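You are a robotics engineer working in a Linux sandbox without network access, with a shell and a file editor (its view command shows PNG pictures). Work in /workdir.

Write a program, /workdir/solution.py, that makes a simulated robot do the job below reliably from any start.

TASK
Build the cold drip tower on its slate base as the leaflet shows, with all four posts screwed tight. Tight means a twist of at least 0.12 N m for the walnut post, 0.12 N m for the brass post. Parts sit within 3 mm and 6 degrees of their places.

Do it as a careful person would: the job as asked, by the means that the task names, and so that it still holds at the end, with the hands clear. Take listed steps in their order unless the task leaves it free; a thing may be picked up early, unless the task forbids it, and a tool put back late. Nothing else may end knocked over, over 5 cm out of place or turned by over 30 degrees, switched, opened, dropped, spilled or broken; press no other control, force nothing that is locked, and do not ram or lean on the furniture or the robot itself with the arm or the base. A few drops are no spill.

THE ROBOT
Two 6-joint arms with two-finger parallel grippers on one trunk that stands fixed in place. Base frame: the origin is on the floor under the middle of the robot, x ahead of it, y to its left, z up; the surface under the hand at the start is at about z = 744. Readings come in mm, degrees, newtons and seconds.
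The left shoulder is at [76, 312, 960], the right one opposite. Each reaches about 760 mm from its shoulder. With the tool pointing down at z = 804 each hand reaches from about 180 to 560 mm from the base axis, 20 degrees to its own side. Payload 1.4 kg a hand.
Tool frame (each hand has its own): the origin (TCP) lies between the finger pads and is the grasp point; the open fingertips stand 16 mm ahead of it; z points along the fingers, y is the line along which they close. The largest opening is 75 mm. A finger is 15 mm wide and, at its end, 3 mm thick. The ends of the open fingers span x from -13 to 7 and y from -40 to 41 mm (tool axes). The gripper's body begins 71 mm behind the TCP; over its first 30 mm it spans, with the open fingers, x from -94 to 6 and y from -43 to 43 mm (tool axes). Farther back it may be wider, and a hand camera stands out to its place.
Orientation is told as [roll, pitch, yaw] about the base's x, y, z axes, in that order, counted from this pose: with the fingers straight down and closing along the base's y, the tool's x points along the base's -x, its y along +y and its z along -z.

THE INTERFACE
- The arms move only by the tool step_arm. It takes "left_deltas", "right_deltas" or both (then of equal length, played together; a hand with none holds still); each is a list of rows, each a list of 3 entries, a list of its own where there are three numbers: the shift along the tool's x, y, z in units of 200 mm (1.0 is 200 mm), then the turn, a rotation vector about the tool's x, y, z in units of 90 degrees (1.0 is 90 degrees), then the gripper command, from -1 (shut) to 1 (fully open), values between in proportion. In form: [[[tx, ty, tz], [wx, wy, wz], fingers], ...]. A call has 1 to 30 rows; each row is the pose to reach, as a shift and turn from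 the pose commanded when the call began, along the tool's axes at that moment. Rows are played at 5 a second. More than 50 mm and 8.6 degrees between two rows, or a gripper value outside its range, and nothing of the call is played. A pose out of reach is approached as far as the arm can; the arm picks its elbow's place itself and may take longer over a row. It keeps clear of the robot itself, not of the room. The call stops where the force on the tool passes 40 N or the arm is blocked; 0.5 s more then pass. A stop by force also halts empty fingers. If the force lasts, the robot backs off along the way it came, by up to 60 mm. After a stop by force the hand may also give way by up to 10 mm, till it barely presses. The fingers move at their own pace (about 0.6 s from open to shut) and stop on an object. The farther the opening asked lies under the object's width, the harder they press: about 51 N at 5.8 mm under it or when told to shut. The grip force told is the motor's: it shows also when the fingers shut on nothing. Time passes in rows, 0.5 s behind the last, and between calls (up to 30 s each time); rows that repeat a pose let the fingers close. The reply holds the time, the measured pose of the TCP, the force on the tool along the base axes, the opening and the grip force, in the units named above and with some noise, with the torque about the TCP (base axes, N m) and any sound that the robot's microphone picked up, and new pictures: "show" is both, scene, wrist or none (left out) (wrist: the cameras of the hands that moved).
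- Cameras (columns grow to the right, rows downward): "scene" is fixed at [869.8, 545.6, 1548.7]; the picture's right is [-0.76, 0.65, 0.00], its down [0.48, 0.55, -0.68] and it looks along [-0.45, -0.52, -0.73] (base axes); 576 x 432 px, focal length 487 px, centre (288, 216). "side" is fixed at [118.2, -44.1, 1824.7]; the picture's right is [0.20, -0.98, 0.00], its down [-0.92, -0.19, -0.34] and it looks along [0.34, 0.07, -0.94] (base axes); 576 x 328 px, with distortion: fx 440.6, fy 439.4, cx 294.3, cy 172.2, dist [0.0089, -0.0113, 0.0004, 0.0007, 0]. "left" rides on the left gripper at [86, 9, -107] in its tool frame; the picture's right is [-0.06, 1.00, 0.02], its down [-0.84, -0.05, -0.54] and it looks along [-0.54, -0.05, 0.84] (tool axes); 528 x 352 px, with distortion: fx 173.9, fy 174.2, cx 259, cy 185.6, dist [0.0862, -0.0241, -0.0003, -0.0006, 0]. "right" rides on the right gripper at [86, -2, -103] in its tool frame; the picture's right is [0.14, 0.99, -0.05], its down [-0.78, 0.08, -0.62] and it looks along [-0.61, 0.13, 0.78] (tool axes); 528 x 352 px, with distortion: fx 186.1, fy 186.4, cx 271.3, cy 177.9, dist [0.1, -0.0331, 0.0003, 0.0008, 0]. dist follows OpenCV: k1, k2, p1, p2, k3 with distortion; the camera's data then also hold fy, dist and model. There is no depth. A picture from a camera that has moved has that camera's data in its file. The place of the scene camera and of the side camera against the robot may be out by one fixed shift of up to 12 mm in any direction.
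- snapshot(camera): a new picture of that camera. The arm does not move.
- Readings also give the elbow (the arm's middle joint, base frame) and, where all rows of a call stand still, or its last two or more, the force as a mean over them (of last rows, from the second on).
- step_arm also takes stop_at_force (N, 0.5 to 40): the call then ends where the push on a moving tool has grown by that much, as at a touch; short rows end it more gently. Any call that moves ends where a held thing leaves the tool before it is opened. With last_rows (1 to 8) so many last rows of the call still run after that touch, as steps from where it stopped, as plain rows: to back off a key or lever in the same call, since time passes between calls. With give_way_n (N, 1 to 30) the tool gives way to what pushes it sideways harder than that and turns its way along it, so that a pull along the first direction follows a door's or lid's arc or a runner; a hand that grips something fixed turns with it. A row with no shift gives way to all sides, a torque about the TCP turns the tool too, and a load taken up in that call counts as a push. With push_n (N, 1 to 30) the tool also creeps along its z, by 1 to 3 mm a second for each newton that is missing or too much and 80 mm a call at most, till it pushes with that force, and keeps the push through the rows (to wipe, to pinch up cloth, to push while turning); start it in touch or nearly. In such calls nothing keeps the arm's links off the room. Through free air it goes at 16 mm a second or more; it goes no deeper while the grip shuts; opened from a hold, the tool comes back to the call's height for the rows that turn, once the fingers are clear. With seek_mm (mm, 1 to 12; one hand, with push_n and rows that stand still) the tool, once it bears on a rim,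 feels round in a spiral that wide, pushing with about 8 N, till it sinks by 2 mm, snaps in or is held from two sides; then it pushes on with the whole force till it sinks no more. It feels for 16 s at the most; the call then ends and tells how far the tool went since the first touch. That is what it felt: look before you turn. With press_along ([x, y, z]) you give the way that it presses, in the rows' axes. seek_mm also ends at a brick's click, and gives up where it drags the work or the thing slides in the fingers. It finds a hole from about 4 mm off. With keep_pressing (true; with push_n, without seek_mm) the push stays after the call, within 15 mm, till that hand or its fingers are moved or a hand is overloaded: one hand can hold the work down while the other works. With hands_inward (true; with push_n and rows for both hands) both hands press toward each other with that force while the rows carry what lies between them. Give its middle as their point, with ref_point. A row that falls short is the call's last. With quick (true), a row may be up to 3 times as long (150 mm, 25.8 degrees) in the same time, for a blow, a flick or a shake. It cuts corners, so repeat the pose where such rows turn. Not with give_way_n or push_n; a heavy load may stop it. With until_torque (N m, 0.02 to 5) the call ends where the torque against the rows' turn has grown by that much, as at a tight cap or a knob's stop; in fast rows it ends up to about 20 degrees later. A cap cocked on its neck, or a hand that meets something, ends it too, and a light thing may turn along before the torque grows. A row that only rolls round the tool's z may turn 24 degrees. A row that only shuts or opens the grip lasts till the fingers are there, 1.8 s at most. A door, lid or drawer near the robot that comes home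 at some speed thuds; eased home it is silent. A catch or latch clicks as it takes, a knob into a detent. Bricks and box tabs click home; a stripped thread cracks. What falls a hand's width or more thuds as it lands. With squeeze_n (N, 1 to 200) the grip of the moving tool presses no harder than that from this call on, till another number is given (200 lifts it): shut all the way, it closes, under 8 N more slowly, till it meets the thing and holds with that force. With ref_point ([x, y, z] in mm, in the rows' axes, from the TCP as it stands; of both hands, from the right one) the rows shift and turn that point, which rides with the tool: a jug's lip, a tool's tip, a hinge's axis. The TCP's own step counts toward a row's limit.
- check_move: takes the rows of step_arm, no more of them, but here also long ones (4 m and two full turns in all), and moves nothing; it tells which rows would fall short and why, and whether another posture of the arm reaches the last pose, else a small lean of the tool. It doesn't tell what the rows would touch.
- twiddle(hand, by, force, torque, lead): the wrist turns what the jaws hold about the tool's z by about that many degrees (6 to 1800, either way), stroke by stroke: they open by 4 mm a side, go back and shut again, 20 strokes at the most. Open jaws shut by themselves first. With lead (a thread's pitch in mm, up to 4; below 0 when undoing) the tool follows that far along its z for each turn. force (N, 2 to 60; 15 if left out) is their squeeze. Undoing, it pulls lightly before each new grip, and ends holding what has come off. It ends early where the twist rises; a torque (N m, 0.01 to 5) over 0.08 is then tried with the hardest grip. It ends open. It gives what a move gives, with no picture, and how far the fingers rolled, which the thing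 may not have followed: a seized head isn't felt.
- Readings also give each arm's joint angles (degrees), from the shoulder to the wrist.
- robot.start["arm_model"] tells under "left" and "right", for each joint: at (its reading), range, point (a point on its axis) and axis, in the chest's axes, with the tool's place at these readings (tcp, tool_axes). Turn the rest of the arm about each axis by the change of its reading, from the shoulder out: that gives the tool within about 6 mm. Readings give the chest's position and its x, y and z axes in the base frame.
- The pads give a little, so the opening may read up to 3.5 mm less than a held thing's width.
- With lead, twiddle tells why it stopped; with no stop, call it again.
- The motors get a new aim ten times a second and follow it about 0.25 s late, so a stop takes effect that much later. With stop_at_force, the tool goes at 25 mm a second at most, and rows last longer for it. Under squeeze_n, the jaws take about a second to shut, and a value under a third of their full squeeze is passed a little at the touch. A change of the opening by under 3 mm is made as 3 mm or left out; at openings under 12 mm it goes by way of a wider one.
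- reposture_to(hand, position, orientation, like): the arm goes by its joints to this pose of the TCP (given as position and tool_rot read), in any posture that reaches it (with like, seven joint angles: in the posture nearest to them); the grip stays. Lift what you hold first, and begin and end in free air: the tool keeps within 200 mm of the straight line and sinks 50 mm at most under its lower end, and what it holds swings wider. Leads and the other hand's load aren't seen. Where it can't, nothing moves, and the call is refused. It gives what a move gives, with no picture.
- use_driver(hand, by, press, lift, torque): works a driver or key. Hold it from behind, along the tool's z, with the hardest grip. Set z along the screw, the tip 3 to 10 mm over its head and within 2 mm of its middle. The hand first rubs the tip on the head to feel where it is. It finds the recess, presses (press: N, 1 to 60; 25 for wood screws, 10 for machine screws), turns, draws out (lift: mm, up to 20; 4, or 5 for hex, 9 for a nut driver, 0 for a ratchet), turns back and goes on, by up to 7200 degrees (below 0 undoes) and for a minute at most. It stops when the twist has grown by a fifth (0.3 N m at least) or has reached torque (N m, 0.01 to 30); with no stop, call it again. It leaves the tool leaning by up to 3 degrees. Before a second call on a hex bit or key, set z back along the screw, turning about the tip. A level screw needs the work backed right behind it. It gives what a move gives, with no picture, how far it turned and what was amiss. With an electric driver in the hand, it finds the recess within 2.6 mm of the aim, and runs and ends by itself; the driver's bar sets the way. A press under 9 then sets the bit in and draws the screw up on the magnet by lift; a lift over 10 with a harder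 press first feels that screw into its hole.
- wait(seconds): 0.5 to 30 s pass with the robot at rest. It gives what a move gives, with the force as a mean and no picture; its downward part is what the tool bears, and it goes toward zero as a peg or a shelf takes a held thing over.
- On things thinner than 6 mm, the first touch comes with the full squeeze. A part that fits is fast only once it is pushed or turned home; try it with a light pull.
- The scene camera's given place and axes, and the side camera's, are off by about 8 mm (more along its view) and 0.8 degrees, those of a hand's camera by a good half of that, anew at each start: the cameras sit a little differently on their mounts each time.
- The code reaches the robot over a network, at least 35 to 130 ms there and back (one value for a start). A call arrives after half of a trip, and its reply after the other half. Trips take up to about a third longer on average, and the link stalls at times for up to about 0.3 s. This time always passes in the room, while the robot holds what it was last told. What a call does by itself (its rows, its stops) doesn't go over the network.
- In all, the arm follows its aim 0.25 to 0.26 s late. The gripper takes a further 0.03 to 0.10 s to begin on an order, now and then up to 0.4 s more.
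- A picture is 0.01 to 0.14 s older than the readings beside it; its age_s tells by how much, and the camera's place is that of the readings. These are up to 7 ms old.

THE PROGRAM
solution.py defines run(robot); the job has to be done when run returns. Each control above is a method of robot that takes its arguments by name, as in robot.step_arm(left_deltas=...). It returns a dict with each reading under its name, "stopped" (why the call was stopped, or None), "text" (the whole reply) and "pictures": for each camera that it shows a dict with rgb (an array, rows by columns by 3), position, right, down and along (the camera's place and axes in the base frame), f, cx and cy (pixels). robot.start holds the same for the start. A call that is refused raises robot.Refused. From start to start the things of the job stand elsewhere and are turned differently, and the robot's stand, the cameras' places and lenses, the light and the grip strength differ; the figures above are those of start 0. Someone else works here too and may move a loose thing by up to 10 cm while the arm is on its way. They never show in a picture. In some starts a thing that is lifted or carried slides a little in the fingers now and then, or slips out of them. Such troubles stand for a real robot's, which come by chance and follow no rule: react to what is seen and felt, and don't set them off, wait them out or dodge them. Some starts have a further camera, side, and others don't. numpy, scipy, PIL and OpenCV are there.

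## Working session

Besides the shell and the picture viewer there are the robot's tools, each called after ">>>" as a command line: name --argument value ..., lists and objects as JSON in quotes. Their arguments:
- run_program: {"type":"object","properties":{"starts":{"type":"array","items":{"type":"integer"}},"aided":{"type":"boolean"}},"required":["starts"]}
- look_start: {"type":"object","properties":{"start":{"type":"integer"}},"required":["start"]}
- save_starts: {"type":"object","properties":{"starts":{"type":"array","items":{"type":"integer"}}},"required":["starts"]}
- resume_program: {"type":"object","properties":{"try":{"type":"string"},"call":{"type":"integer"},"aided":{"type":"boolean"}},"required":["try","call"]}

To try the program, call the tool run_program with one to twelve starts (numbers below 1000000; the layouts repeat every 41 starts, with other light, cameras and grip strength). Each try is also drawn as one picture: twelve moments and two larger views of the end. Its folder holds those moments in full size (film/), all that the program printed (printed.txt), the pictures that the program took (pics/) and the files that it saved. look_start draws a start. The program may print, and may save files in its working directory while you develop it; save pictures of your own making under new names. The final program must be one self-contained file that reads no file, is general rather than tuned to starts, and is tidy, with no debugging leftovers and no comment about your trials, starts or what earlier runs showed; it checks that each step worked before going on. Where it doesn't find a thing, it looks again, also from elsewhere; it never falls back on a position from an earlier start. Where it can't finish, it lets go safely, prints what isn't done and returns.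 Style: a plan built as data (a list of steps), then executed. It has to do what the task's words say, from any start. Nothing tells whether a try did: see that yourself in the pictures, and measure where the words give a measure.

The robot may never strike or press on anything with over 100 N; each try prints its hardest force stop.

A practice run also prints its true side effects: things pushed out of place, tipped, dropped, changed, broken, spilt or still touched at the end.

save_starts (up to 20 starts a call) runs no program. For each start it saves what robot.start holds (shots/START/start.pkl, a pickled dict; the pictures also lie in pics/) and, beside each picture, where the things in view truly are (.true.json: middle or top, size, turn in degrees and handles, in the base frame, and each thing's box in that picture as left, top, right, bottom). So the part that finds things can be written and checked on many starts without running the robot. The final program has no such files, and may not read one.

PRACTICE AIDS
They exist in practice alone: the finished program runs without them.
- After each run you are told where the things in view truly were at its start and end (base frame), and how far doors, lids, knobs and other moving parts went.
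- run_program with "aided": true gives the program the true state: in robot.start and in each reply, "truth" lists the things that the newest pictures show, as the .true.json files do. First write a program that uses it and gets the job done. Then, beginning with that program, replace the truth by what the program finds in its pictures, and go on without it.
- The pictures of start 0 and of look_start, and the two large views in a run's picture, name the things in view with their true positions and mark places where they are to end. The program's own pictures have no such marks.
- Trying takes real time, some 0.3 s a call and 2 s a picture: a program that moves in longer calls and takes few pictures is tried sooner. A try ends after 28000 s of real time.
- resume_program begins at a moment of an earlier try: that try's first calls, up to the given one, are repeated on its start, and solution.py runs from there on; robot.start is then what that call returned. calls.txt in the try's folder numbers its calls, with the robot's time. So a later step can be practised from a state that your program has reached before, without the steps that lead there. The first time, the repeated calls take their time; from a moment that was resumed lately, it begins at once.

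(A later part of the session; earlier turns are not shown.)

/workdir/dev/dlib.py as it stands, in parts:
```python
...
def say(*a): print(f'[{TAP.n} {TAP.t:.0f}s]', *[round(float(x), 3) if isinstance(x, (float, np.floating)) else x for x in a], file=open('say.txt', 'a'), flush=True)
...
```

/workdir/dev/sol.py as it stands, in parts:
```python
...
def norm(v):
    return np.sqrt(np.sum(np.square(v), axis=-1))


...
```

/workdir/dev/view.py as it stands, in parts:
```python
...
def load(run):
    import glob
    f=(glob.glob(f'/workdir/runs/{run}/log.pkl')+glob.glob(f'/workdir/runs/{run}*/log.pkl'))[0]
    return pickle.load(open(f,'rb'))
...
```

```bash
cd /workdir && cat src/d*.py; cat dev/dlib.py
```

```text
# ----------------------------------------------------------------- finding

CELL = 4.0
AREA_LOW, AREA_HIGH = np.array([120.0, -680.0]), np.array([760.0, 680.0])
AREA = np.stack(np.meshgrid(*map(np.arange, AREA_LOW, AREA_HIGH, (CELL, CELL)), indexing="ij"), axis=-1)
DIRECTIONS = 12
LEAST_SCORE, SURE_SCORE = 0.2, 0.38
FOUND_SPREAD = (2, 2, 2, 3, 3, 2)


def at_height(spots, z):
    return np.concatenate([spots, np.full(spots.shape[:-1] + (1,), z)], axis=-1)


def on_map(raster, points):
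    index = np.clip(np.rint((points[..., :2] - AREA_LOW) / CELL), 0, np.array(raster.shape) - 1).astype(int)
    return raster[index[..., 0], index[..., 1]]


def in_batches(function, rows):
    return np.concatenate([function(batch) for batch in np.array_split(rows, len(rows) // 1500 + 1)])


def tint(rgb):
    level = np.log(np.maximum(rgb, 0) + 8)
    return np.stack([level.mean(axis=-1), level[..., 0] - level[..., 1], level[..., 1] - level[..., 2]], axis=-1)


def table_grey(views, height):
    """The tint of the bare table in one camera's views."""
    spots = at_height(AREA[30:-20:3, 50:-40:3], height)
    tints = []
    for view in views:
        pixels, seen = view.sees(spots)
        tints.append(tint(view.lookup(view.smooth, pixels[seen])))
    tints = np.concatenate(tints)
    warmth = tints[:, 1] + tints[:, 2]
    cool = tints[warmth < np.percentile(warmth, 15) + 0.12]
    return np.r_[np.percentile(cool[:, 0], 60), np.median(cool[:, 1:], axis=0)]


def triangulate(matches):
    points = []
    for first, second, a, b in matches:
        a, b, line = rotated(first.pose, a), rotated(second.pose, b), second.eye - first.eye
        normal = np.cross(a, b)
        depth = np.sum(np.cross(line, b) * normal, axis=1) / norm(normal) ** 2
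        good = (norm(normal) > 0.25) & (np.abs(unit(normal) @ line) < 2) & (depth > 150)
        points.append((first.eye + a * depth[:, None])[good])
    return np.concatenate(points)


def edge_maps(view):
    """The edges' strength and direction, and at half size their spread-out strength for each direction."""
    image = cv2.GaussianBlur(view.smooth, (0, 0), 0.6)
    dx, dy = cv2.Sobel(image, -1, 1, 0) / 8, cv2.Sobel(image, -1, 0, 1) / 8
    xx, xy, yy = (dx * dx).sum(axis=2), (dx * dy).sum(axis=2), (dy * dy).sum(axis=2)
    size, angle = np.sqrt(xx + yy), np.arctan2(2 * xy, xx - yy) / 2
    strength = size ** 2 / (size ** 2 + 8) * np.sqrt(size / (cv2.dilate(size, np.ones((7, 7), np.uint8)) + 1e-6))
    disc = cv2.getStructuringElement(cv2.MORPH_ELLIPSE, (5, 5))
    spread = [cv2.dilate(strength * cv2.pow(np.cos(angle - np.float32(k * np.pi / DIRECTIONS)), 10), disc)[::2, ::2]
              for k in range(DIRECTIONS)]
    return np.float16(np.dstack([strength, angle])), np.uint8(255 * np.array(spread))


class Finder:
    """Searches a set of views for parts, by their colours and outlines."""

    SAMPLES = 48

    def __init__(self, world, views):
        self.world, self.views = world, views
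        self.maps = {view: edge_maps(view) for view in views}
        self.rasters, self.outlines = {}, {}
        self.random = np.random.default_rng(0)
        for view in views:
            world.aim(view)

    @staticmethod
    def nearness(view, points):
        return 1 / (1 + (norm(points - view.eye) / (view.focus[0] + 200)) ** 6)

    def raster(self, colour, height):
        """For each cell of the table's area, how well the views agree on this colour at this height."""
        level = round(height / CELL)
        if (colour, level) not in self.rasters:
            spots = at_height(AREA, level * CELL).reshape(-1, 3)
            spread, *shades = np.array(COLOURS[colour], np.float32)
            votes, total = np.zeros((2, len(spots)), np.float32)
            for view in self.views:
                weights = self.nearness(view, spots)
                cells = np.flatnonzero(weights > 0.08)
                pixels, seen = view.sees(spots[cells])
                cells, tints = cells[seen], tint(view.lookup(view.smooth, pixels[seen])) - self.world.greys[view.hand]
                misses = [np.square((tints - shade) / spread).sum(axis=1) for shade in shades]
                votes[cells] += weights[cells] * np.exp(-0.2 * np.min(misses, axis=0))
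                total[cells] += weights[cells]
            self.rasters[colour, level] = np.float16(votes / (total + 0.1)).reshape(AREA.shape[:2])
        return self.rasters[colour, level]

    def colour_scores(self, shape, poses):
        scores = np.ones(len(poses))
        for colour, spots in shape.paint:
            points = placed(poses, spots * self.world.scale)
            levels, found = np.rint(points[..., 2] / CELL), np.zeros(points.shape[:2])
            for level in np.unique(levels):
                found[levels == level] = on_map(self.raster(colour, level * CELL), points[levels == level])
            scores *= found.mean(axis=1) ** (1 / len(shape.paint))
        return scores

    def _outline(self, shape, way):
        """An even choice of a shape's edge points and tangents, as seen from one direction."""
        if (shape, way) not in self.outlines:
            eye = unit(np.array(way, float)) * 320
            samples, seen = shape.outline(eye[None])
            point, tangent, first, second = np.moveaxis(samples[seen], 1, 0)
            across = np.cross(tangent, unit(eye - point))
            border = np.sum(across * first, axis=1) * np.sum(across * second, axis=1) > 0
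            share = np.cumsum(norm(across) * np.where(border, 1, 0.4))
            chosen = np.searchsorted(share, (np.arange(self.SAMPLES) + 0.5) / self.SAMPLES * share[-1])
            self.outlines[shape, way] = np.r_[point[chosen], (point + 0.5 * tangent)[chosen]]
        return self.outlines[shape, way]

    def _strengths(self, view, pixels, across, spread):
        sharp, wide = self.maps[view]
        if spread:
            column, row = np.moveaxis(np.rint(pixels / 2).astype(int), -1, 0)
            return wide[np.rint(across * DIRECTIONS / 180).astype(int) % DIRECTIONS, row, column] / 255
        found = view.lookup(sharp, pixels)
        return found[..., 0] * np.cos(found[..., 1] - across * RAD) ** 10

    def edge_scores(self, shape, poses, spread):
        votes, total = np.zeros((2, len(poses)))
        middles = placed(poses, EZ * shape.height / 2)
        for view in self.views:
            weights = self.nearness(view, middles)
            near = np.flatnonzero((weights > 0.12) & view.project(middles)[1])
            if len(near) == 0:
                continue
            eyes = np.einsum("nij,ni->nj", poses[near, :3, :3], view.eye - poses[near, :3, 3])
            ways = np.rint(unit(eyes) * 7).astype(int)
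            _, first, index = np.unique(ways @ (400, 20, 1), return_index=True, return_inverse=True)
            outlines = np.array([self._outline(shape, tuple(way)) for way in ways[first].tolist()])
            pixels, seen = view.sees(placed(poses[near], outlines[index] * self.world.scale))
            seen, across = seen[:, :self.SAMPLES], heading(pixels[:, self.SAMPLES:] - pixels[:, :self.SAMPLES]) + 90
            strengths = self._strengths(view, pixels[:, :self.SAMPLES] * seen[..., None], across, spread)
            votes[near] += weights[near] * np.mean(strengths * seen, axis=1)
            total[near] += weights[near] * seen.mean(axis=1)
        return votes / (total + 0.15)

    def _climb(self, shape, poses, freedom):
        """Improve each pose by ever smaller random twists about the part's middle."""
        middle = shift(EZ * shape.height * self.world.scale / 2)
        rests, count = poses[:, 2, :3], len(poses)
        for size, spread in ((1, 1), (1, 1), (0.6, 1), (0.6, 0), (0.4, 0), (0.3, 0), (0.2, 0), (0.12, 0)):
            twists = self.random.normal(size=(count, 40, 6)) * freedom * size
            twists[:, 0] = 0
            tried = twisted((poses @ middle)[:, None], twists) @ inverse(middle)
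            scores = self.edge_scores(shape, tried.reshape(-1, 4, 4), spread).reshape(count, -1)
            scores -= 0.05 * norm(tried[..., 2, :3] - rests[:, None])
            poses = tried[np.arange(count), scores.argmax(axis=1)]
        return poses, scores.max(axis=1)

    def _apart(self, shape, poses, others):
        """Which poses keep the part out of the other things."""
        scale = self.world.scale
        spots = np.concatenate([spots for _, spots in shape.paint] + [[EZ * shape.height / 2]])
        points, apart = placed(poses, spots * scale), np.ones(len(poses), bool)
        for thing in others:
            local = placed(inverse(self.world.pose_of(thing)), points) / scale
            extent = np.abs(thing.shape.edges[:, 0, :2]).max(axis=0)
            inside = (np.all(np.abs(local[..., :2]) < extent, axis=-1) & (norm(local[..., :2]) < thing.shape.radius)
                      & (local[..., 2] > -12) & (local[..., 2] < (thing.shape.height + 6 if thing.shape.round else 16)))
            apart &= inside.mean(axis=1) < 0.25
        return apart

    def search(self, shape, attitude, levels, others, where=None):
        """The best (score, pose) pairs of a shape resting in this attitude on one of the levels."""
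        lying = is_lying(attitude)
        turns = turn(EZ, np.arange(0, 360, 20) if lying else [0] if shape.round else np.arange(0, 180, 6))
        coarse = 1 if shape.round and shape.radius < 20 else 2
        spots = AREA[::coarse, ::coarse].reshape(-1, 2)
        if self.world.top is not None:
            spots = spots[on_map(self.world.top, spots) > -CELL]
        if where is not None:
            spots = spots[norm(spots - where[:2]) < 170]
        poses, scores, most = np.zeros((0, 4, 4)), np.zeros(0), 15000 if len(turns) == 1 else 4000
        for level, turning in product(levels, turns):
            tried = shift(at_height(spots, level)) @ turning @ attitude
            found = in_batches(lambda batch: self.colour_scores(shape, batch), tried)
            likely = np.flatnonzero(found > (scores[-1] if len(scores) == most else 0.2))
            likely = likely[in_batches(lambda batch: self._apart(shape, batch, others), tried[likely])]
            poses, scores = np.r_[poses, tried[likely]], np.r_[scores, found[likely]]
            order = np.argsort(-scores)[:most]
            poses, scores = poses[order], scores[order]
        if len(poses) == 0:
            return []
        poses = poses[scores > 0.5 * scores[0]]
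        scores = in_batches(lambda batch: self.edge_scores(shape, batch, 1), poses) * np.sqrt(scores[:len(poses)])
        marks = placed(poses, np.array([(0, 0, 0), (0, 0, min(shape.height, 30))])).reshape(-1, 6)
        peaks = []
        while len(peaks) < 10 and scores.max() > 0:
            peaks.append(scores.argmax())
            scores[norm(marks - marks[peaks[-1]]) < 11] = 0
        tilt = min(6, 250 / shape.radius) * (lying or 20 < shape.radius < 100)
        freedom = (2.5, 2.5, 1.5, tilt, tilt, 6 * lying if shape.round else 2)
        poses, scores = self._climb(shape, poses[peaks], np.array(freedom))
        scores *= np.sqrt(self.colour_scores(shape, poses)) * self._apart(shape, poses, others)
        return [(scores[k], poses[k]) for k in np.argsort(-scores)]

    def grope(self, thing, spread, axes):
        """Move a thing to where its outline fits best, within a wide spread about its believed pose."""
        carrier = self.world.carrier(thing, self.views[0].postures)
        transfer = twist_transfer(axes[:3, 3], np.zeros(3))
        for size, blurred in ((1, 1), (0.5, 1), (0.25, 1), (0.12, 0), (0.06, 0)):
            twists = np.r_[np.zeros((1, 6)), self.random.normal(size=(int(200 + 1500 * size), 6))] * spread * size
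            tried = twisted(thing.pose, twists @ transfer.T)
            thing.pose = tried[self.edge_scores(thing.shape, carrier @ tried, blurred).argmax()]

    def find(self, shape, least_score, where=None):
        """The pose of the likeliest part of this shape that the world does not hold yet."""
        world = self.world
        others = [t for t in world.things if not t.holder and (t.shape is BOARD) == (shape is BOARD)]
        others += [t for t in world.phantoms if t.shape is shape]
        levels = [world.table] + [world.table + BOARD.height * world.scale] * (shape is not BOARD)
        if where is not None and norm(where[:2] - world.base.pose[:2, 3]) < 150:
            levels += [world.pose_of(t)[2, 3] + 2 * t.shape.box[2] * world.scale
                       for t in others if not t.shape.round and (t.parent or t is world.base)]
        found = self.search(shape, np.eye(4), levels, others, where)
        if shape.height > 2.2 * shape.radius and not (found and found[0][0] > SURE_SCORE):
            found += self.search(shape, lying_attitude(shape, world.scale), levels, others, where)
        score, pose = max(found, key=lambda pair: pair[0], default=(0, None))
        return pose if score > least_score else None

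    def table_top(self):
        """Rasters of the distance to the table's edge, and to the nearest spot that is not bare table."""
        bare = (self.raster("table", self.world.table) > 0.4).astype(np.uint8)
        bare = cv2.morphologyEx(bare, cv2.MORPH_OPEN, np.ones((5, 5), np.uint8))
        patch = max(cv2.findContours(bare, cv2.RETR_EXTERNAL, cv2.CHAIN_APPROX_SIMPLE)[0], key=cv2.contourArea)
        corners = [(placed(t.pose, t.shape.edges[:, 0] * self.world.scale)[:, :2] - AREA_LOW)[:, ::-1] / CELL
                   for t in self.world.things]
        hull = cv2.convexHull(np.concatenate([patch[:, 0]] + corners).astype(np.int32))
        top = cv2.fillConvexPoly(np.zeros_like(bare), hull, 1)
        inside, beyond, free = (CELL * cv2.distanceTransform(mask, cv2.DIST_L2, 3) for mask in (top, 1 - top, bare * top))
        return inside - beyond, free


def lying_attitude(shape, scale):
    return shift(EZ * 0.95 * shape.radius * scale) @ turn(EY, 90) @ shift(-EZ * shape.height * scale / 2)


def find_base(finder, rough_height):
    """Locate the base, and with it the table's height and the size of the parts."""
    world, found = finder.world, []
    for world.scale in (0.94, 1.0, 1.06):
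        found += [(score, world.scale, pose)
                  for score, pose in finder.search(BASE, np.eye(4), rough_height + np.arange(-28, 5, 8), [])]
    score, world.scale, pose = max(found, key=lambda entry: entry[0], default=(0, 1.0, None))
    if score < SURE_SCORE:
        raise Failed("the slate base was not found")
    world.base = world.add(BASE, aligned(pose, EZ), (3, 3, 3, 0.05, 0.05, 2))
    Adjustment(world, finder.views).fit_edges([world.base], rounds=3)


def seat_on_supports(world, things):
    """Tell the model that the parts which seem to stand flat on the table or a board do so."""
    adjustment, terms = Adjustment(world, []), []
    for thing in things:
        under = [t for t in world.things if t.shape is BOARD and t is not thing
                 and np.abs(placed(inverse(t.pose), thing.pose[:3, 3]))[:2].max() < BOARD.box[0] * world.scale]
        support, rise = (under[0], BOARD.height * world.scale) if under else (world.base, 0)
        miss = np.r_[support.pose[2, 3] + rise - thing.pose[2, 3], np.cross(thing.pose[:3, 2], EZ)[:2] / RAD]
        if abs(miss[0]) < 4 and lean(thing.pose) * RAD * thing.shape.radius < 2.5:
            links = np.zeros((3, len(adjustment.gone)))
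            links[:, thing.slot] = np.eye(6)[2:5]
            links[0, support.slot.start + 2] = -1
            weights = np.diag(np.array([0.7, 0.1, 0.1]) ** -2)
            terms.append((links, weights, weights @ miss))
    adjustment.apply(adjustment.solve(terms))


def find_parts(finder, shapes, where=None):
    """Add those of the shapes to the world that the views show, the plainest first."""
    world, things, shapes = finder.world, [], sorted(shapes, key=lambda s: (s is SERVER, -s.radius * s.height))
    for least_score in (SURE_SCORE, LEAST_SCORE):
        for shape in list(shapes):
            pose = finder.find(shape, least_score, where)
            if pose is not None:
                things.append(world.add(shape, pose, FOUND_SPREAD))
                shapes.remove(shape)
    Adjustment(world, finder.views).fit_edges(things)
    seat_on_supports(world, things)


def find_base_again(finder):
    """Locate the base after it has been shifted, with all that stands on it."""
    world, old = finder.world, finder.world.base.pose
    score, pose = (finder.search(BASE, np.eye(4), [world.table], [], old[:3, 3]) + [(0, None)])[0]
    if score < LEAST_SCORE:
        raise Failed("the slate base was not found")
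    turned = (heading(pose[:, 0]) - heading(old[:, 0]) + 90) % 180 - 90
    world.base.pose = twisted(old, np.r_[(pose - old)[:2, 3], 0, 0, 0, turned])
    world.loosen(world.base.slot, 6 * LOOSE_DRIFT)
    Adjustment(world, finder.views).fit_edges([world.base], rounds=3)


def shown_shares(sightings, leniency=0.15):
    """For each thing that the views should show, how much of its expected outline they do show.

    The share exceeds that in the worst view by no more than the leniency.
    """
    shares = {}
    for thing, found in sightings.items():
        weights, supports = np.array([s.trust.sum() for s in found]), np.array([s.support for s in found])
        if weights.sum() > 6:
            shares[thing] = np.min(supports[weights > 12] + leniency, initial=weights @ supports / weights.sum())
    return shares


def unsettle(world, views, thing):
    """Allow that a thing has slid in the fingers or in its seat, or has been pushed along the table."""
    if thing.holder or thing.seat:
        axes = shift(-thing.pose[:3, 3]) if thing.holder else np.eye(4)
        spread = np.array((5, 0.5, 5, 1, 10, 1) if thing.holder else (4, 4, 6, 6, 6, 2))
        Finder(world, views).grope(thing, spread, axes)
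        world.loosen(thing.slot, spread / 3, axes)
    else:
        world.loosen((world.base if thing.parent else thing).slot, 7 * LOOSE_DRIFT)


def track(world, views, things, wanted, least_share):
    """Fit the things to the views; returns the shown shares.

    Where wanted things are missed, the fit is tried with more doubt about the arms, then about those things.
    """
    world.drift(things, views[0].postures)
    steady = [t for t in things if not t.holder and not t.seat]
    adjustment = Adjustment(world, views)
    first = shown_shares(adjustment.fit_edges(things, steady))
    missed = [t for t in wanted if first.get(t, 1) < least_share + 0.1]
    if not missed:
        return first
    for doubt, moved in ((2.5, []), (0.5, missed)):
        adjustment.undo()
        for slot in world.quirk_slots.values():
            world.loosen(slot, doubt * QUIRK_SPREAD)
        for thing in moved:
            unsettle(world, views, thing)
        shares = shown_shares(Adjustment(world, views).fit_edges(things, [t for t in steady if t not in moved], rounds=3))
        if sum(shares.get(t, 0) - max(first[t] + 0.08, least_share) for t in missed) > 0:
            return shares
    adjustment.undo()
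    Adjustment(world, views).fit_edges([t for t in things if first.get(t, 1) >= least_share], steady)
    return first


def find_clutter(world, points):
    """Those feature points that crowd above the table and belong to no part, such as the leaflet's."""
    points = points[(points[:, 2] > world.table + 25) & (points[:, 0] > 200)]
    for thing in world.things:
        points = points[thing.shape.distance(placed(inverse(thing.pose), points) / world.scale) > 30]
    points = np.unique(np.rint(points / 8), axis=0) * 8
    return cKDTree(points[cKDTree(points).query_ball_point(points, 30, return_length=True) > 8])


def survey(world, views, shapes):
    """Calibrate arms and cameras on the first views, and find everything on the table."""
    for hand in SIDE:
        fit_mount(world, [view for view in views if view.hand == hand])
    matches = match_features(world, views)
    Adjustment(world, views).fit_features(matches)
    points = triangulate(matches)
    rough_height = np.percentile(points[(np.abs(points[:, :2] - (400, 0)) < (200, 420)).all(axis=1), 2], 20)
    for hand in SIDE:
        world.greys[hand] = table_grey([view for view in views if view.hand == hand], rough_height - BOARD.height)
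    finder = Finder(world, views)
    find_base(finder, rough_height)
    find_parts(finder, [BOARD, BOARD])
    world.top, world.bare = finder.table_top()
    find_parts(finder, shapes + [HOLDER])
    world.pegs = np.array([t.pose[:2, 3] for t in world.things if t.shape in (WALNUT_POST, BRASS_POST, FINIAL)])
    world.clutter = find_clutter(world, points)
import pickle, time, traceback, os, glob
np.set_printoptions(precision=2, suppress=True, linewidth=200)
class Tap:
    def __init__(s, robot):
        s.r = robot; s.start = robot.start; s.Refused = robot.Refused; s.n = 0; s.log = []; s.t = robot.start['time']; s.truth = robot.start.get('truth')
    def __getattr__(s, name):
        f = getattr(s.r, name)
        def call(**kw):
            o = f(**kw); s.n += 1; s.t = o.get('time', s.t); s.truth = o.get('truth') or s.truth
            s.log.append((name, kw, {k: v for k, v in o.items() if k != 'pictures'}))
            if name == 'check_move' and 'short' in o['text']: say('SHORT', o['text'][:160])
            return o
        return call
SHAPES = {s.name: s for s in list(globals().values()) if isinstance(s, Shape)}
class Pk(pickle.Pickler):
    def persistent_id(s, o):
        if isinstance(o, Shape): return 'S' + o.name
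        if isinstance(o, Tap): return 'T'
        if isinstance(o, type) and o.__module__ == Shape.__module__ and globals().get(o.__name__) is o: return 'C' + o.__name__
class Un(pickle.Unpickler):
    def persistent_load(s, k): return SHAPES[k[1:]] if k[0] == 'S' else globals()[k[1:]] if k[0] == 'C' else TAP
TAP = None
def dump(o, name):
    with open(name, 'wb') as f: Pk(f).dump(o)
def undump(name): return Un(open(name, 'rb')).load()
def say(*a): print(f'[{TAP.n} {TAP.t:.0f}s]', *[round(float(x), 3) if isinstance(x, (float, np.floating)) else x for x in a], file=open('say.txt', 'a'), flush=True)
def overlay(S, name):
    views = list({id(s.view): s.view for l in S.values() for s in l}.values())
    for v in views:
        im = cv2.resize(v.rgb, None, fx=3, fy=3, interpolation=cv2.INTER_CUBIC)
        for l in S.values():
            for s in l:
                if s.view is v:
                    for p, q in zip(s.pixels + s.normals * s.moved[:, None], s._matches(s.moved, .8).max(1)):
                        cv2.circle(im, tuple(np.rint((p + .5) * 3 - .5).astype(int).tolist()), 1, (0, 255, 0) if q > .3 else (255, 0, 255), -1)
        cv2.imwrite(f'{name}{v.hand[0]}.jpg', im[::-1, ::-1, ::-1], [1, 80])
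LAST = {}
def nm(t): return t.shape.name.replace(' ', '_')
def hook(owner, name, after=None, before=None):
    old = globals()[name] if owner is None else getattr(owner, name)
    def new(*a, **k):
        memo = before(*a, **k) if before else None
        r = old(*a, **k)
        if after: after(r, memo, *a, **k)
        return r
    if owner is None: globals()[name] = new
    else: setattr(owner, name, new)
hook(None, 'shown_shares', before=lambda S, *a, **k: LAST.update(S=S))
def _obs(r, m, W, hands, wanted):
    overlay(LAST['S'], f'o{TAP.n:04d}')
    say(' obs', ''.join(h[0] for h in hands), ' '.join(f'{nm(t)}={r.get(t, -1):.2f}' for t in wanted), '|', ' '.join(f'{nm(t)}={v:.2f}' for t, v in r.items() if t not in wanted), 'upd', twist_between(m, wanted[0].pose).round(1), 's', W.world.scale)
hook(Watcher, 'observe', _obs, lambda W, hands, wanted: wanted[0].pose)
def _mis(r, m, b, t, seat):
    R = b.world.goal(seat); p = inverse(R) @ b.world.pose_of(t, b.arms.postures); key = (TAP.n, round(r[0], 2))
    if r[0] < 30 and LAST.get('m') != key: say('  MISFIT', nm(t), 'held' if t.holder else 'free', rotated(R, p[:3, 3]).round(1), 'askew', round(r[2], 1), 'entry', round(seat.entry, 1))
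    LAST['m'] = key
hook(Builder, 'misfit', _mis)
hook(Arms, 'settle', lambda r, m, A, h, pose, learning=0: say(' settle', h[0], twist_between(pose, A.tool(h)).round(1), 'miss', A.droops[h]))
for _n in ('lower', 'feel'): hook(Arms, _n, lambda r, m, A, h, pose, gap, depth, c=0, _n=_n: say('', _n, h[0], round(depth, 1), c, twist_between(raised(pose, -depth), A.tool(h)).round(1), A.postures[h].opening))
hook(Watcher, 'examine', before=lambda W, t: say('EXAMINE', nm(t)))
hook(Arms, 'grip', lambda r, m, A, h, o, **k: say(' grip', h[0], o, k, '->', r, A.reply[h + '_finger_force']) if o == 0 else 0)
hook(Arms, 'follow', lambda r, m, A, h, poses: say(' follow', h[0], len(poses), twist_between(poses[-1], A.tool(h)).round(1), 'tz', A.reply[h + '_torque'][2]))
hook(Arms, 'travel', lambda r, m, A, h, c: say(' travel', h[0], len(c), A.tool(h)[:3, 3].round(), twist_between(forward(A.world.stands[h], c[-1]), A.tool(h)).round(1)))
hook(Planner, 'grasp', lambda g, m, P, t, seat, sp: say(' plan', nm(t), P.world.pose_of(t)[:3, 3].round(), 'lean', round(lean(P.world.pose_of(t))), g.hand, 'tilt', round(heading(-g.way[0][2, [2, 0]])), 'grip', GRIPS[t.shape].index(g.grip), 'merit', round(g.merit, 1), 'RELAY' * (g.seat is not seat)))
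hook(Planner, 'sweep', lambda r, m, *a: say(' sweep', r[0], len(r[1]) * 8 - 8, 180 - lean(r[1][0])))
hook(Watcher, 'seek', lambda r, m, W, sh, where=None: say('SEEK', [s.name for s in sh], where, '->', [(nm(t), t.pose[:3, 3].round(), round(lean(t.pose))) for t in W.world.things if t not in m]), lambda W, *a: list(W.world.things))
hook(Builder, 'recover', before=lambda b, f: say('FAILED', f[-1], 'in', '>'.join(x.name for x in traceback.extract_tb(f[-1].__traceback__) if x.name != 'new')))
hook(Builder, 'carry_out', lambda r, m, b, s: say('DONE', s.name, round(TAP.t - m), 's'), lambda b, s: (checkpoint(b, s), say('STEP', s.name), TAP.t)[2])
def save_all():
    pickle.dump(TAP.log, open('calls.pkl', 'wb')); pickle.dump(TAP.start, open('start.pkl', 'wb'))
    if 'EV' in globals(): pickle.dump(EV, open('events.pkl', 'wb'))
def key_of(o): return '_'.join(str(round(x / 4)) for x in o['left_position'] + o['right_position'])
def checkpoint(b, step):
    b.next = PLAN.index(step); dump(b, f'c{TAP.n:04d}.pkl'); o = b.arms.reply
    print(TAP.n, TAP.t, *o['left_position'], *o['right_position'], file=open('index.txt', 'a'))
def boot(robot):
    global TAP
    TAP = Tap(robot); o = robot.start
    if o['time'] > 1:
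        for f in sorted(glob.glob('/workdir/runs/*/index.txt'))[::-1]:
            for row in np.loadtxt(f, ndmin=2):
                if abs(row[1] - o['time']) < 35 and norm(row[2:] - (o['left_position'] + o['right_position'])) < 2:
                    TAP.n = int(row[0]); say('resumed', f); return undump(f'{f[:-9]}c{TAP.n:04d}.pkl')
    b = Builder(TAP); b.begin(); b.next = 0; say('scale', b.world.scale, len(b.world.things)); return b
def main(b):
    try:
        for step in PLAN[b.next:LIMIT]: b.carry_out(step)
    except Failed as f: print('STOPPED', step.name, f); say('STOPPED', f)
    b.finish()
LIMIT = 99
def run(robot):
    t0 = time.time()
    try: main(boot(robot))
    except Exception: traceback.print_exc(limit=-3, file=__import__('sys').stdout); say('CRASH', traceback.format_exc())
    say('END real', round(time.time() - t0), 'cpu', round(time.process_time())); save_all()
```

```bash
cd /workdir/dev && cat ck.py t34.py evt.py mont.py; cat > t35.py <<'E'
import pickle,sys,numpy as np
L=pickle.load(open(f'/workdir/runs/{sys.argv[1]}/calls.pkl','rb'))
for n in range(int(sys.argv[2]),int(sys.argv[3])):
    name,kw,o=L[n-1]
    if name in('check_move','snapshot'): continue
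    print(n,name,[k for k in kw],o.get('stopped'),'L',o['left_position'],'R',o['right_position'])
E
python3 t35.py 020_start101 1850 1875
```

```text
import sys,os; os.environ['OMP_NUM_THREADS']=os.environ['OPENBLAS_NUM_THREADS']='1'
sys.path.insert(0,'/workdir/dev')
exec(open('/workdir/dev/sol.py').read()); exec(open('/workdir/dev/dlib.py').read())
from view import grid
from ck import *
import re
for d,ns in (('020_start85',(1937,1976)),('020_start103',(481,1451,2120))):
    L=pickle.load(open(f'/workdir/runs/{d}/calls.pkl','rb')); w=World(pickle.load(open(f'/workdir/runs/{d}/start.pkl','rb')))
    for n in ns:
        name,kw,o=L[n-1]; st=[x[2] for x in L[:n] if x[0]=='step_arm'][-1]; h=list(kw)[0][:-7]; k=int(re.search(r'row (\d+)',o['text'])[1])
        T=forward(STANDS[h],read_joints(h,st)); oh=OTHER[h]; B=arm_balls(link_frames(STANDS[oh],read_joints(oh,st)),hand_balls(st[oh+'_gripper_width'],w.mounts[oh])); out=[]
        for r in ([[[0]*3,[0]*3]]+kw[h+'_deltas'])[max(0,k-2):k+2]:
            q=backward(STANDS[h],T@twisted(np.eye(4),np.r_[np.array(r[0])*200,np.array(r[1])*90])); A=arm_balls(link_frames(STANDS[h],q),hand_balls(st[h+'_gripper_width'],w.mounts[h]))
            g=norm(A[:,None,:3]-B[:,:3])-A[:,None,3]-B[:,3]; i,j=np.unravel_index(g.argmin(),g.shape); out.append((round(g.min()),int(i),int(j)))
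        print(d,n,k,out,len(A),q.round(),read_joints(oh,st).round())
EV = []; DEPTH = [0]
def tid(t): return t and t.slot.start
def top(owner, name, make):
    old = globals()[name] if owner is None else getattr(owner, name)
    def new(*a, **k):
        DEPTH[0] += 1
        try: r = old(*a, **k)
        finally: DEPTH[0] -= 1
        if not DEPTH[0]: EV.append((name, TAP.n, make(r, *a, **k)))
        return r
    if owner is None: globals()[name] = new
    else: setattr(owner, name, new)
hook(None, 'posture_of', lambda r, m, h, o, c, *a: setattr(r, 'raw', (TAP.n if TAP else 0, r.joints, r.opening, c)))
hook(Arms, 'look', lambda v, m, *a: setattr(v, 'raw', (v.hand, sum(n == 'snapshot' for n, _, _ in TAP.log) - 1, {h: p.raw for h, p in v.postures.items()})))
def _things(w): return [(tid(t), t.shape.name, t.pose, t.holder, tid(t.parent), t.seat is not None) for t in w.things]
top(None, 'survey', lambda r, w, V, sh: ([v.raw for v in V], _things(w)))
top(None, 'track', lambda r, w, V, th, wanted, least: ([v.raw for v in V], [tid(t) for t in th], [tid(t) for t in wanted], least, {tid(t): s for t, s in r.items()}, _things(w), TAP.truth))
top(None, 'find_parts', lambda r, f, sh, where=None: ([v.raw for v in f.views], [s.name for s in sh], where, _things(f.world)))
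top(None, 'find_base_again', lambda r, f: ([v.raw for v in f.views],))
top(World, 'reset', lambda r, w, t, pose, spread, axes=np.eye(4), holder=None, parent=None: (tid(t), pose, spread, axes, holder, tid(parent)))
top(World, 'loosen', lambda r, w, slot, spread, axes=np.eye(4): (slot.start, spread, axes))
import sys,cv2,glob,numpy as np
from view import grid
run=glob.glob(f'/workdir/runs/{sys.argv[1]}*')[0]; sc=float(sys.argv[2]); ims=[]
for a in sys.argv[4:]:
    n,*c=a.split(':'); f=sorted(glob.glob(f'{run}/o{int(n.strip("lr")):04d}{n.lstrip("0123456789")}*'))[0]; im=cv2.imread(f)[:,:,::-1]
    if c: c=[int(x) for x in c[0].split(',')]; im=im[c[1]:c[3],c[0]:c[2]]
    im=cv2.resize(im,None,fx=sc,fy=sc,interpolation=cv2.INTER_AREA); cv2.putText(im,f[-9:-4],(3,14),0,.5,(255,255,0)); ims.append(im)
grid(ims,int(sys.argv[3]),'/workdir/tmp/a.png')
1850 step_arm ['right_deltas', 'squeeze_n'] None L [269.7, 468.0, 1000.1] R [451.2, -231.2, 833.2]
1852 step_arm ['right_deltas'] None L [269.7, 468.0, 1000.1] R [449.2, -233.5, 870.6]
1855 step_arm ['left_deltas'] None L [521.5, 135.5, 1084.8] R [449.0, -233.5, 870.5]
1858 step_arm ['right_deltas'] stopped in row 5 (right hand): the held thing left the tool; the commanded pose is now the measured one L [521.6, 136.1, 1085.3] R [507.7, -180.8, 953.8]
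1859 reposture_to ['hand', 'position', 'orientation', 'like'] None L [521.6, 136.1, 1085.3] R [507.8, -181.2, 953.9]
1861 step_arm ['right_deltas'] None L [521.6, 136.1, 1085.3] R [508.2, -181.9, 954.3]
1863 step_arm ['right_deltas'] None L [521.6, 136.1, 1085.3] R [508.2, -181.8, 954.4]
1865 step_arm ['left_deltas'] None L [254.5, 465.7, 1005.3] R [508.2, -181.8, 954.4]
1867 step_arm ['right_deltas'] None L [254.0, 465.6, 1005.3] R [272.3, -465.9, 994.9]
1869 step_arm ['right_deltas'] None L [254.0, 465.6, 1005.3] R [272.7, -466.0, 994.4]
1871 step_arm ['left_deltas'] None L [465.6, -190.4, 931.1] R [272.7, -466.0, 994.4]
1873 step_arm ['left_deltas'] None L [465.6, -190.8, 929.7] R [272.7, -466.0, 994.4]
```

```bash
cd /workdir/dev && sed -i 's/(1937,1976)/(1937,)/' t34.py && python3 t34.py; grep -h "SHORT" ../runs/020_*/say.txt | sed 's/.*SHORT//' | sed 's/[0-9]\+/N/g' | cut -c1-150 | sort | uniq -c | sort -rn | head; python3 - <<'E'
import re,glob,numpy as np
for f in sorted(glob.glob('/workdir/runs/020_*/say.txt')):
    for key in ('settle','travel'):
        M=[]
        for l in open(f):
            if ' '+key+' ' in l:
                v=re.findall(r'\[([-\d\. e+]+)\]',l); v=[np.array(x.split(),float) for x in v]; v=[x for x in v if len(x)==6][0]; M.append(np.linalg.norm(v[:3]))
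        if M: print(f[14:-8],key,len(M),np.percentile(M,[50,90,99,100]).round(1))
E
```

```text
020_start85 1937 7 [(40, 10, 105), (36, 10, 105), (35, 9, 105), (28, 9, 105)] 106 [ 53.  52.  -6. -23. -22. -28.] [-30.  33. -40.  67.  -3.   1.]
020_start103 481 1 [(28, 42, 7), (17, 42, 7), (17, 42, 7)] 106 [ 62.  49. -12.  -6. -43.  22.] [ -3.  32.  18.  -4. -10.  13.]
020_start103 1451 1 [(29, 42, 8), (19, 42, 8), (24, 42, 8)] 106 [ 52.  25.  -9.  20. -25.  21.] [-14.  24.   1.  16. -15.  15.]
020_start103 2120 19 [(25, 105, 9), (15, 105, 9), (12, 105, 9), (17, 105, 9)] 106 [ 19.  30. -26.  24.  22.  -6.] [-50.  71. -43.   6.  -7.   6.]
      5  right hand would fall short: row N, N, N, N, N, N, N, N (row N: the arm would meet the other arm; short by N.N mm and N.N degrees; another posture of
      2  right hand would fall short: row N, N, N, N, N, N, N, N, N, N, N, N, N, N, N, N, N, N, N, N, N, N, N, N (row N: the arm would meet the othe
      2  right hand would fall short: row N, N, N, N, N, N, N, N, N, N, N, N, N, N, N, N, N, N, N, N, N, N, N (row N: the arm would meet the other a
      2  right hand would fall short: row N, N, N, N, N (row N: the arm would meet the other arm; short by N.N mm and N.N degrees; another posture of the arm 
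      2  right hand would fall short: row N, N (row N: the arm would meet the other arm; short by N.N mm and N.N degrees; another posture of the arm reaches t
      1  right hand would fall short: row N, N, N, N, N, N, N, N, N (row N: the arm would meet the other arm; short by N.N mm and N.N degrees; another posture
      1  right hand would fall short: row N (row N: the arm would meet the other arm; short by N.N mm and N.N degrees; another posture of the arm reaches the 
020_start101 settle 139 [ 3.1 14.7 17.8 18.3]
020_start101 travel 188 [ 2.4 12.5 18.3 19.8]
020_start103 settle 114 [ 2.6  5.2 10.3 11.2]
020_start103 travel 128 [2.5 4.6 6.8 7.1]
020_start108 settle 106 [ 2.1  4.8  9.6 11.4]
020_start108 travel 121 [ 2.4  4.7  9.5 12.6]
020_start69 settle 106 [1.7 3.5 5.7 6.6]
020_start69 travel 155 [ 2.1  4.1  7.5 11.9]
020_start85 settle 112 [ 2.2  5.1  8.6 10. ]
020_start85 travel 148 [2.5 4.7 9.1 9.4]
020_start98 settle 56 [2.1 4.9 7.1 7.9]
020_start98 travel 137 [1.9 3.9 7.4 9.7]
```

```bash
cd /workdir && python3 - <<'E'
import re,glob,numpy as np
for f in ['runs/020_start103/say.txt','runs/020_start108/say.txt','runs/020_start85/say.txt']:
    step=''
    for l in open(f):
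        if 'STEP' in l: step=l.split('STEP')[1].strip()
        if ' settle ' in l:
            v=re.findall(r'\[([-\d\. e+]+)\]',l); v=[np.array(x.split(),float) for x in v]; v=[x for x in v if len(x)==6][0]
            if np.linalg.norm(v[:3])>5.5: print(f[9:-8],step,re.sub(r' +',' ',l.strip()))
E
```

```text
start103 long deck [789 1154s] settle l [-1.3 2. -7.8 0.7 0.8 0. ] miss [-0.05 0.33 0.33 -0. 0.12 -0.13]
start103 amber glass [1596 2236s] settle l [-5.3 0.7 -5.7 0.4 0.2 -0. ] miss [-0.03 0.34 0.19 -0.01 0.08 -0.02]
start103 white filter [1665 2340s] settle l [-1.2 3.3 -6.2 0.6 0.2 0. ] miss [ 0.01 0.26 0.4 -0.18 0.03 0.01]
start103 white filter [1670 2346s] settle l [-1.3 4.3 -8.4 0.8 0.3 0.1] miss [ 0.01 0.26 0.4 -0.18 0.03 0.01]
start103 short deck [1859 2613s] settle r [ 0.3 -0.2 -11.2 -1.1 0.9 -0.2] miss [ 0.04 0.32 0.06 0.18 -0.15 0.05]
start103 blue glass [1965 2766s] settle l [-3.3 0.5 -4.5 0.5 0.4 0. ] miss [ 0.02 0.2 0.4 -0.07 -0.01 0.01]
start103 blue glass [2004 2820s] settle r [ 0.2 -3.3 -9.9 -1.2 1.2 -0.1] miss [-0.03 0.39 0.15 0.27 0.01 -0.06]
start103 blue glass [2012 2829s] settle r [-2.2 1.1 -5.3 -0.6 0.5 -0. ] miss [ 0.04 0.44 0.29 0.45 -0.08 0. ]
start103 drip nozzle [2065 2902s] settle r [-0.4 0.6 -6. -0.7 0.7 0.1] miss [ 0.02 0.28 0.25 0.18 -0.06 0.03]
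start103 drip nozzle [2071 2909s] settle r [-1.3 -2. -5.7 -0.6 0.7 0.1] miss [-0. 0.24 0.43 0.21 -0. 0.01]
start103 drip nozzle [2075 2914s] settle r [-1.9 0.8 -6. -0.6 0.6 -0.1] miss [ 0.04 0.3 0.52 0.25 -0.07 0.05]
start108 first walnut post [269 367s] settle l [ 0.5 -2.2 7.1 -0.6 -0.6 -0.1] miss [-0.01 0.11 0.04 -0.05 -0.07 -0.01]
start108 first walnut post [277 378s] settle l [ 6.9 -5.2 7.5 -1.3 -1.8 0.1] miss [-0. 0.09 -0.07 -0.2 -0.01 0.01]
start108 first walnut post [285 388s] settle l [ 2.8 -4.3 8.1 -1.1 -1.3 0.1] miss [-0.04 -0.02 -0.08 -0.35 0.04 -0.03]
start108 long deck [768 1099s] settle l [-0.1 3.3 -5.5 0.5 0.8 0.3] miss [ 0.08 0.39 0.19 0.07 -0.06 -0.02]
start108 first brass post [814 1166s] settle l [-3.9 0. -8.6 1. 1.1 -0.1] miss [-0.06 0.38 0.28 0.18 0.01 -0.07]
start108 blue glass [1611 2304s] settle r [-2.6 -0.7 -7.8 -0.9 1.2 0.3] miss [-0.01 0.48 0.28 0.08 0.04 -0.06]
start85 first walnut post [180 244s] settle l [ 0.6 1.3 -6.4 0.5 0.5 0.3] miss [0.03 0.43 0.07 0.23 0.07 0.02]
start85 long deck [728 1030s] settle r [-2.9 -2.4 -5.2 -0.4 1.1 -0. ] miss [-0.04 0.26 0.42 0.1 0.02 -0.02]
start85 first brass post [789 1119s] settle l [-2.9 2. -7.9 0.9 1.1 0.2] miss [-0.03 0.4 0.31 0.09 0.01 -0. ]
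start85 second brass post [1056 1487s] settle l [-0.2 2.2 -7.3 1. 0.8 0.1] miss [0.03 0.39 0.31 0.14 0.03 0.04]
start85 amber glass [1395 1965s] settle r [-3.2 -0.2 -5.5 -0.5 0.8 0.1] miss [ 0. 0.21 0.5 -0.11 0.04 -0.02]
start85 white filter [1460 2055s] settle r [-2.2 -1.6 -8. -0.6 0.8 -0.1] miss [-0.03 0.15 0.74 -0.33 0.03 0.01]
start85 short deck [1653 2337s] settle l [ 0.4 -0.4 -10. 0.7 0.9 0. ] miss [ 0.04 0.19 0.72 -0.21 -0.06 -0. ]
start85 blue glass [1759 2484s] settle r [-2.8 -2.8 -6.9 -0.7 1.2 -0. ] miss [-0.04 0.28 0.47 0.05 0.02 -0.03]
start85 drip nozzle [1816 2565s] settle r [-1. -1.5 -5.5 -0.5 0.7 -0.1] miss [-0.03 0.2 0.5 -0.04 0.09 -0.03]
```

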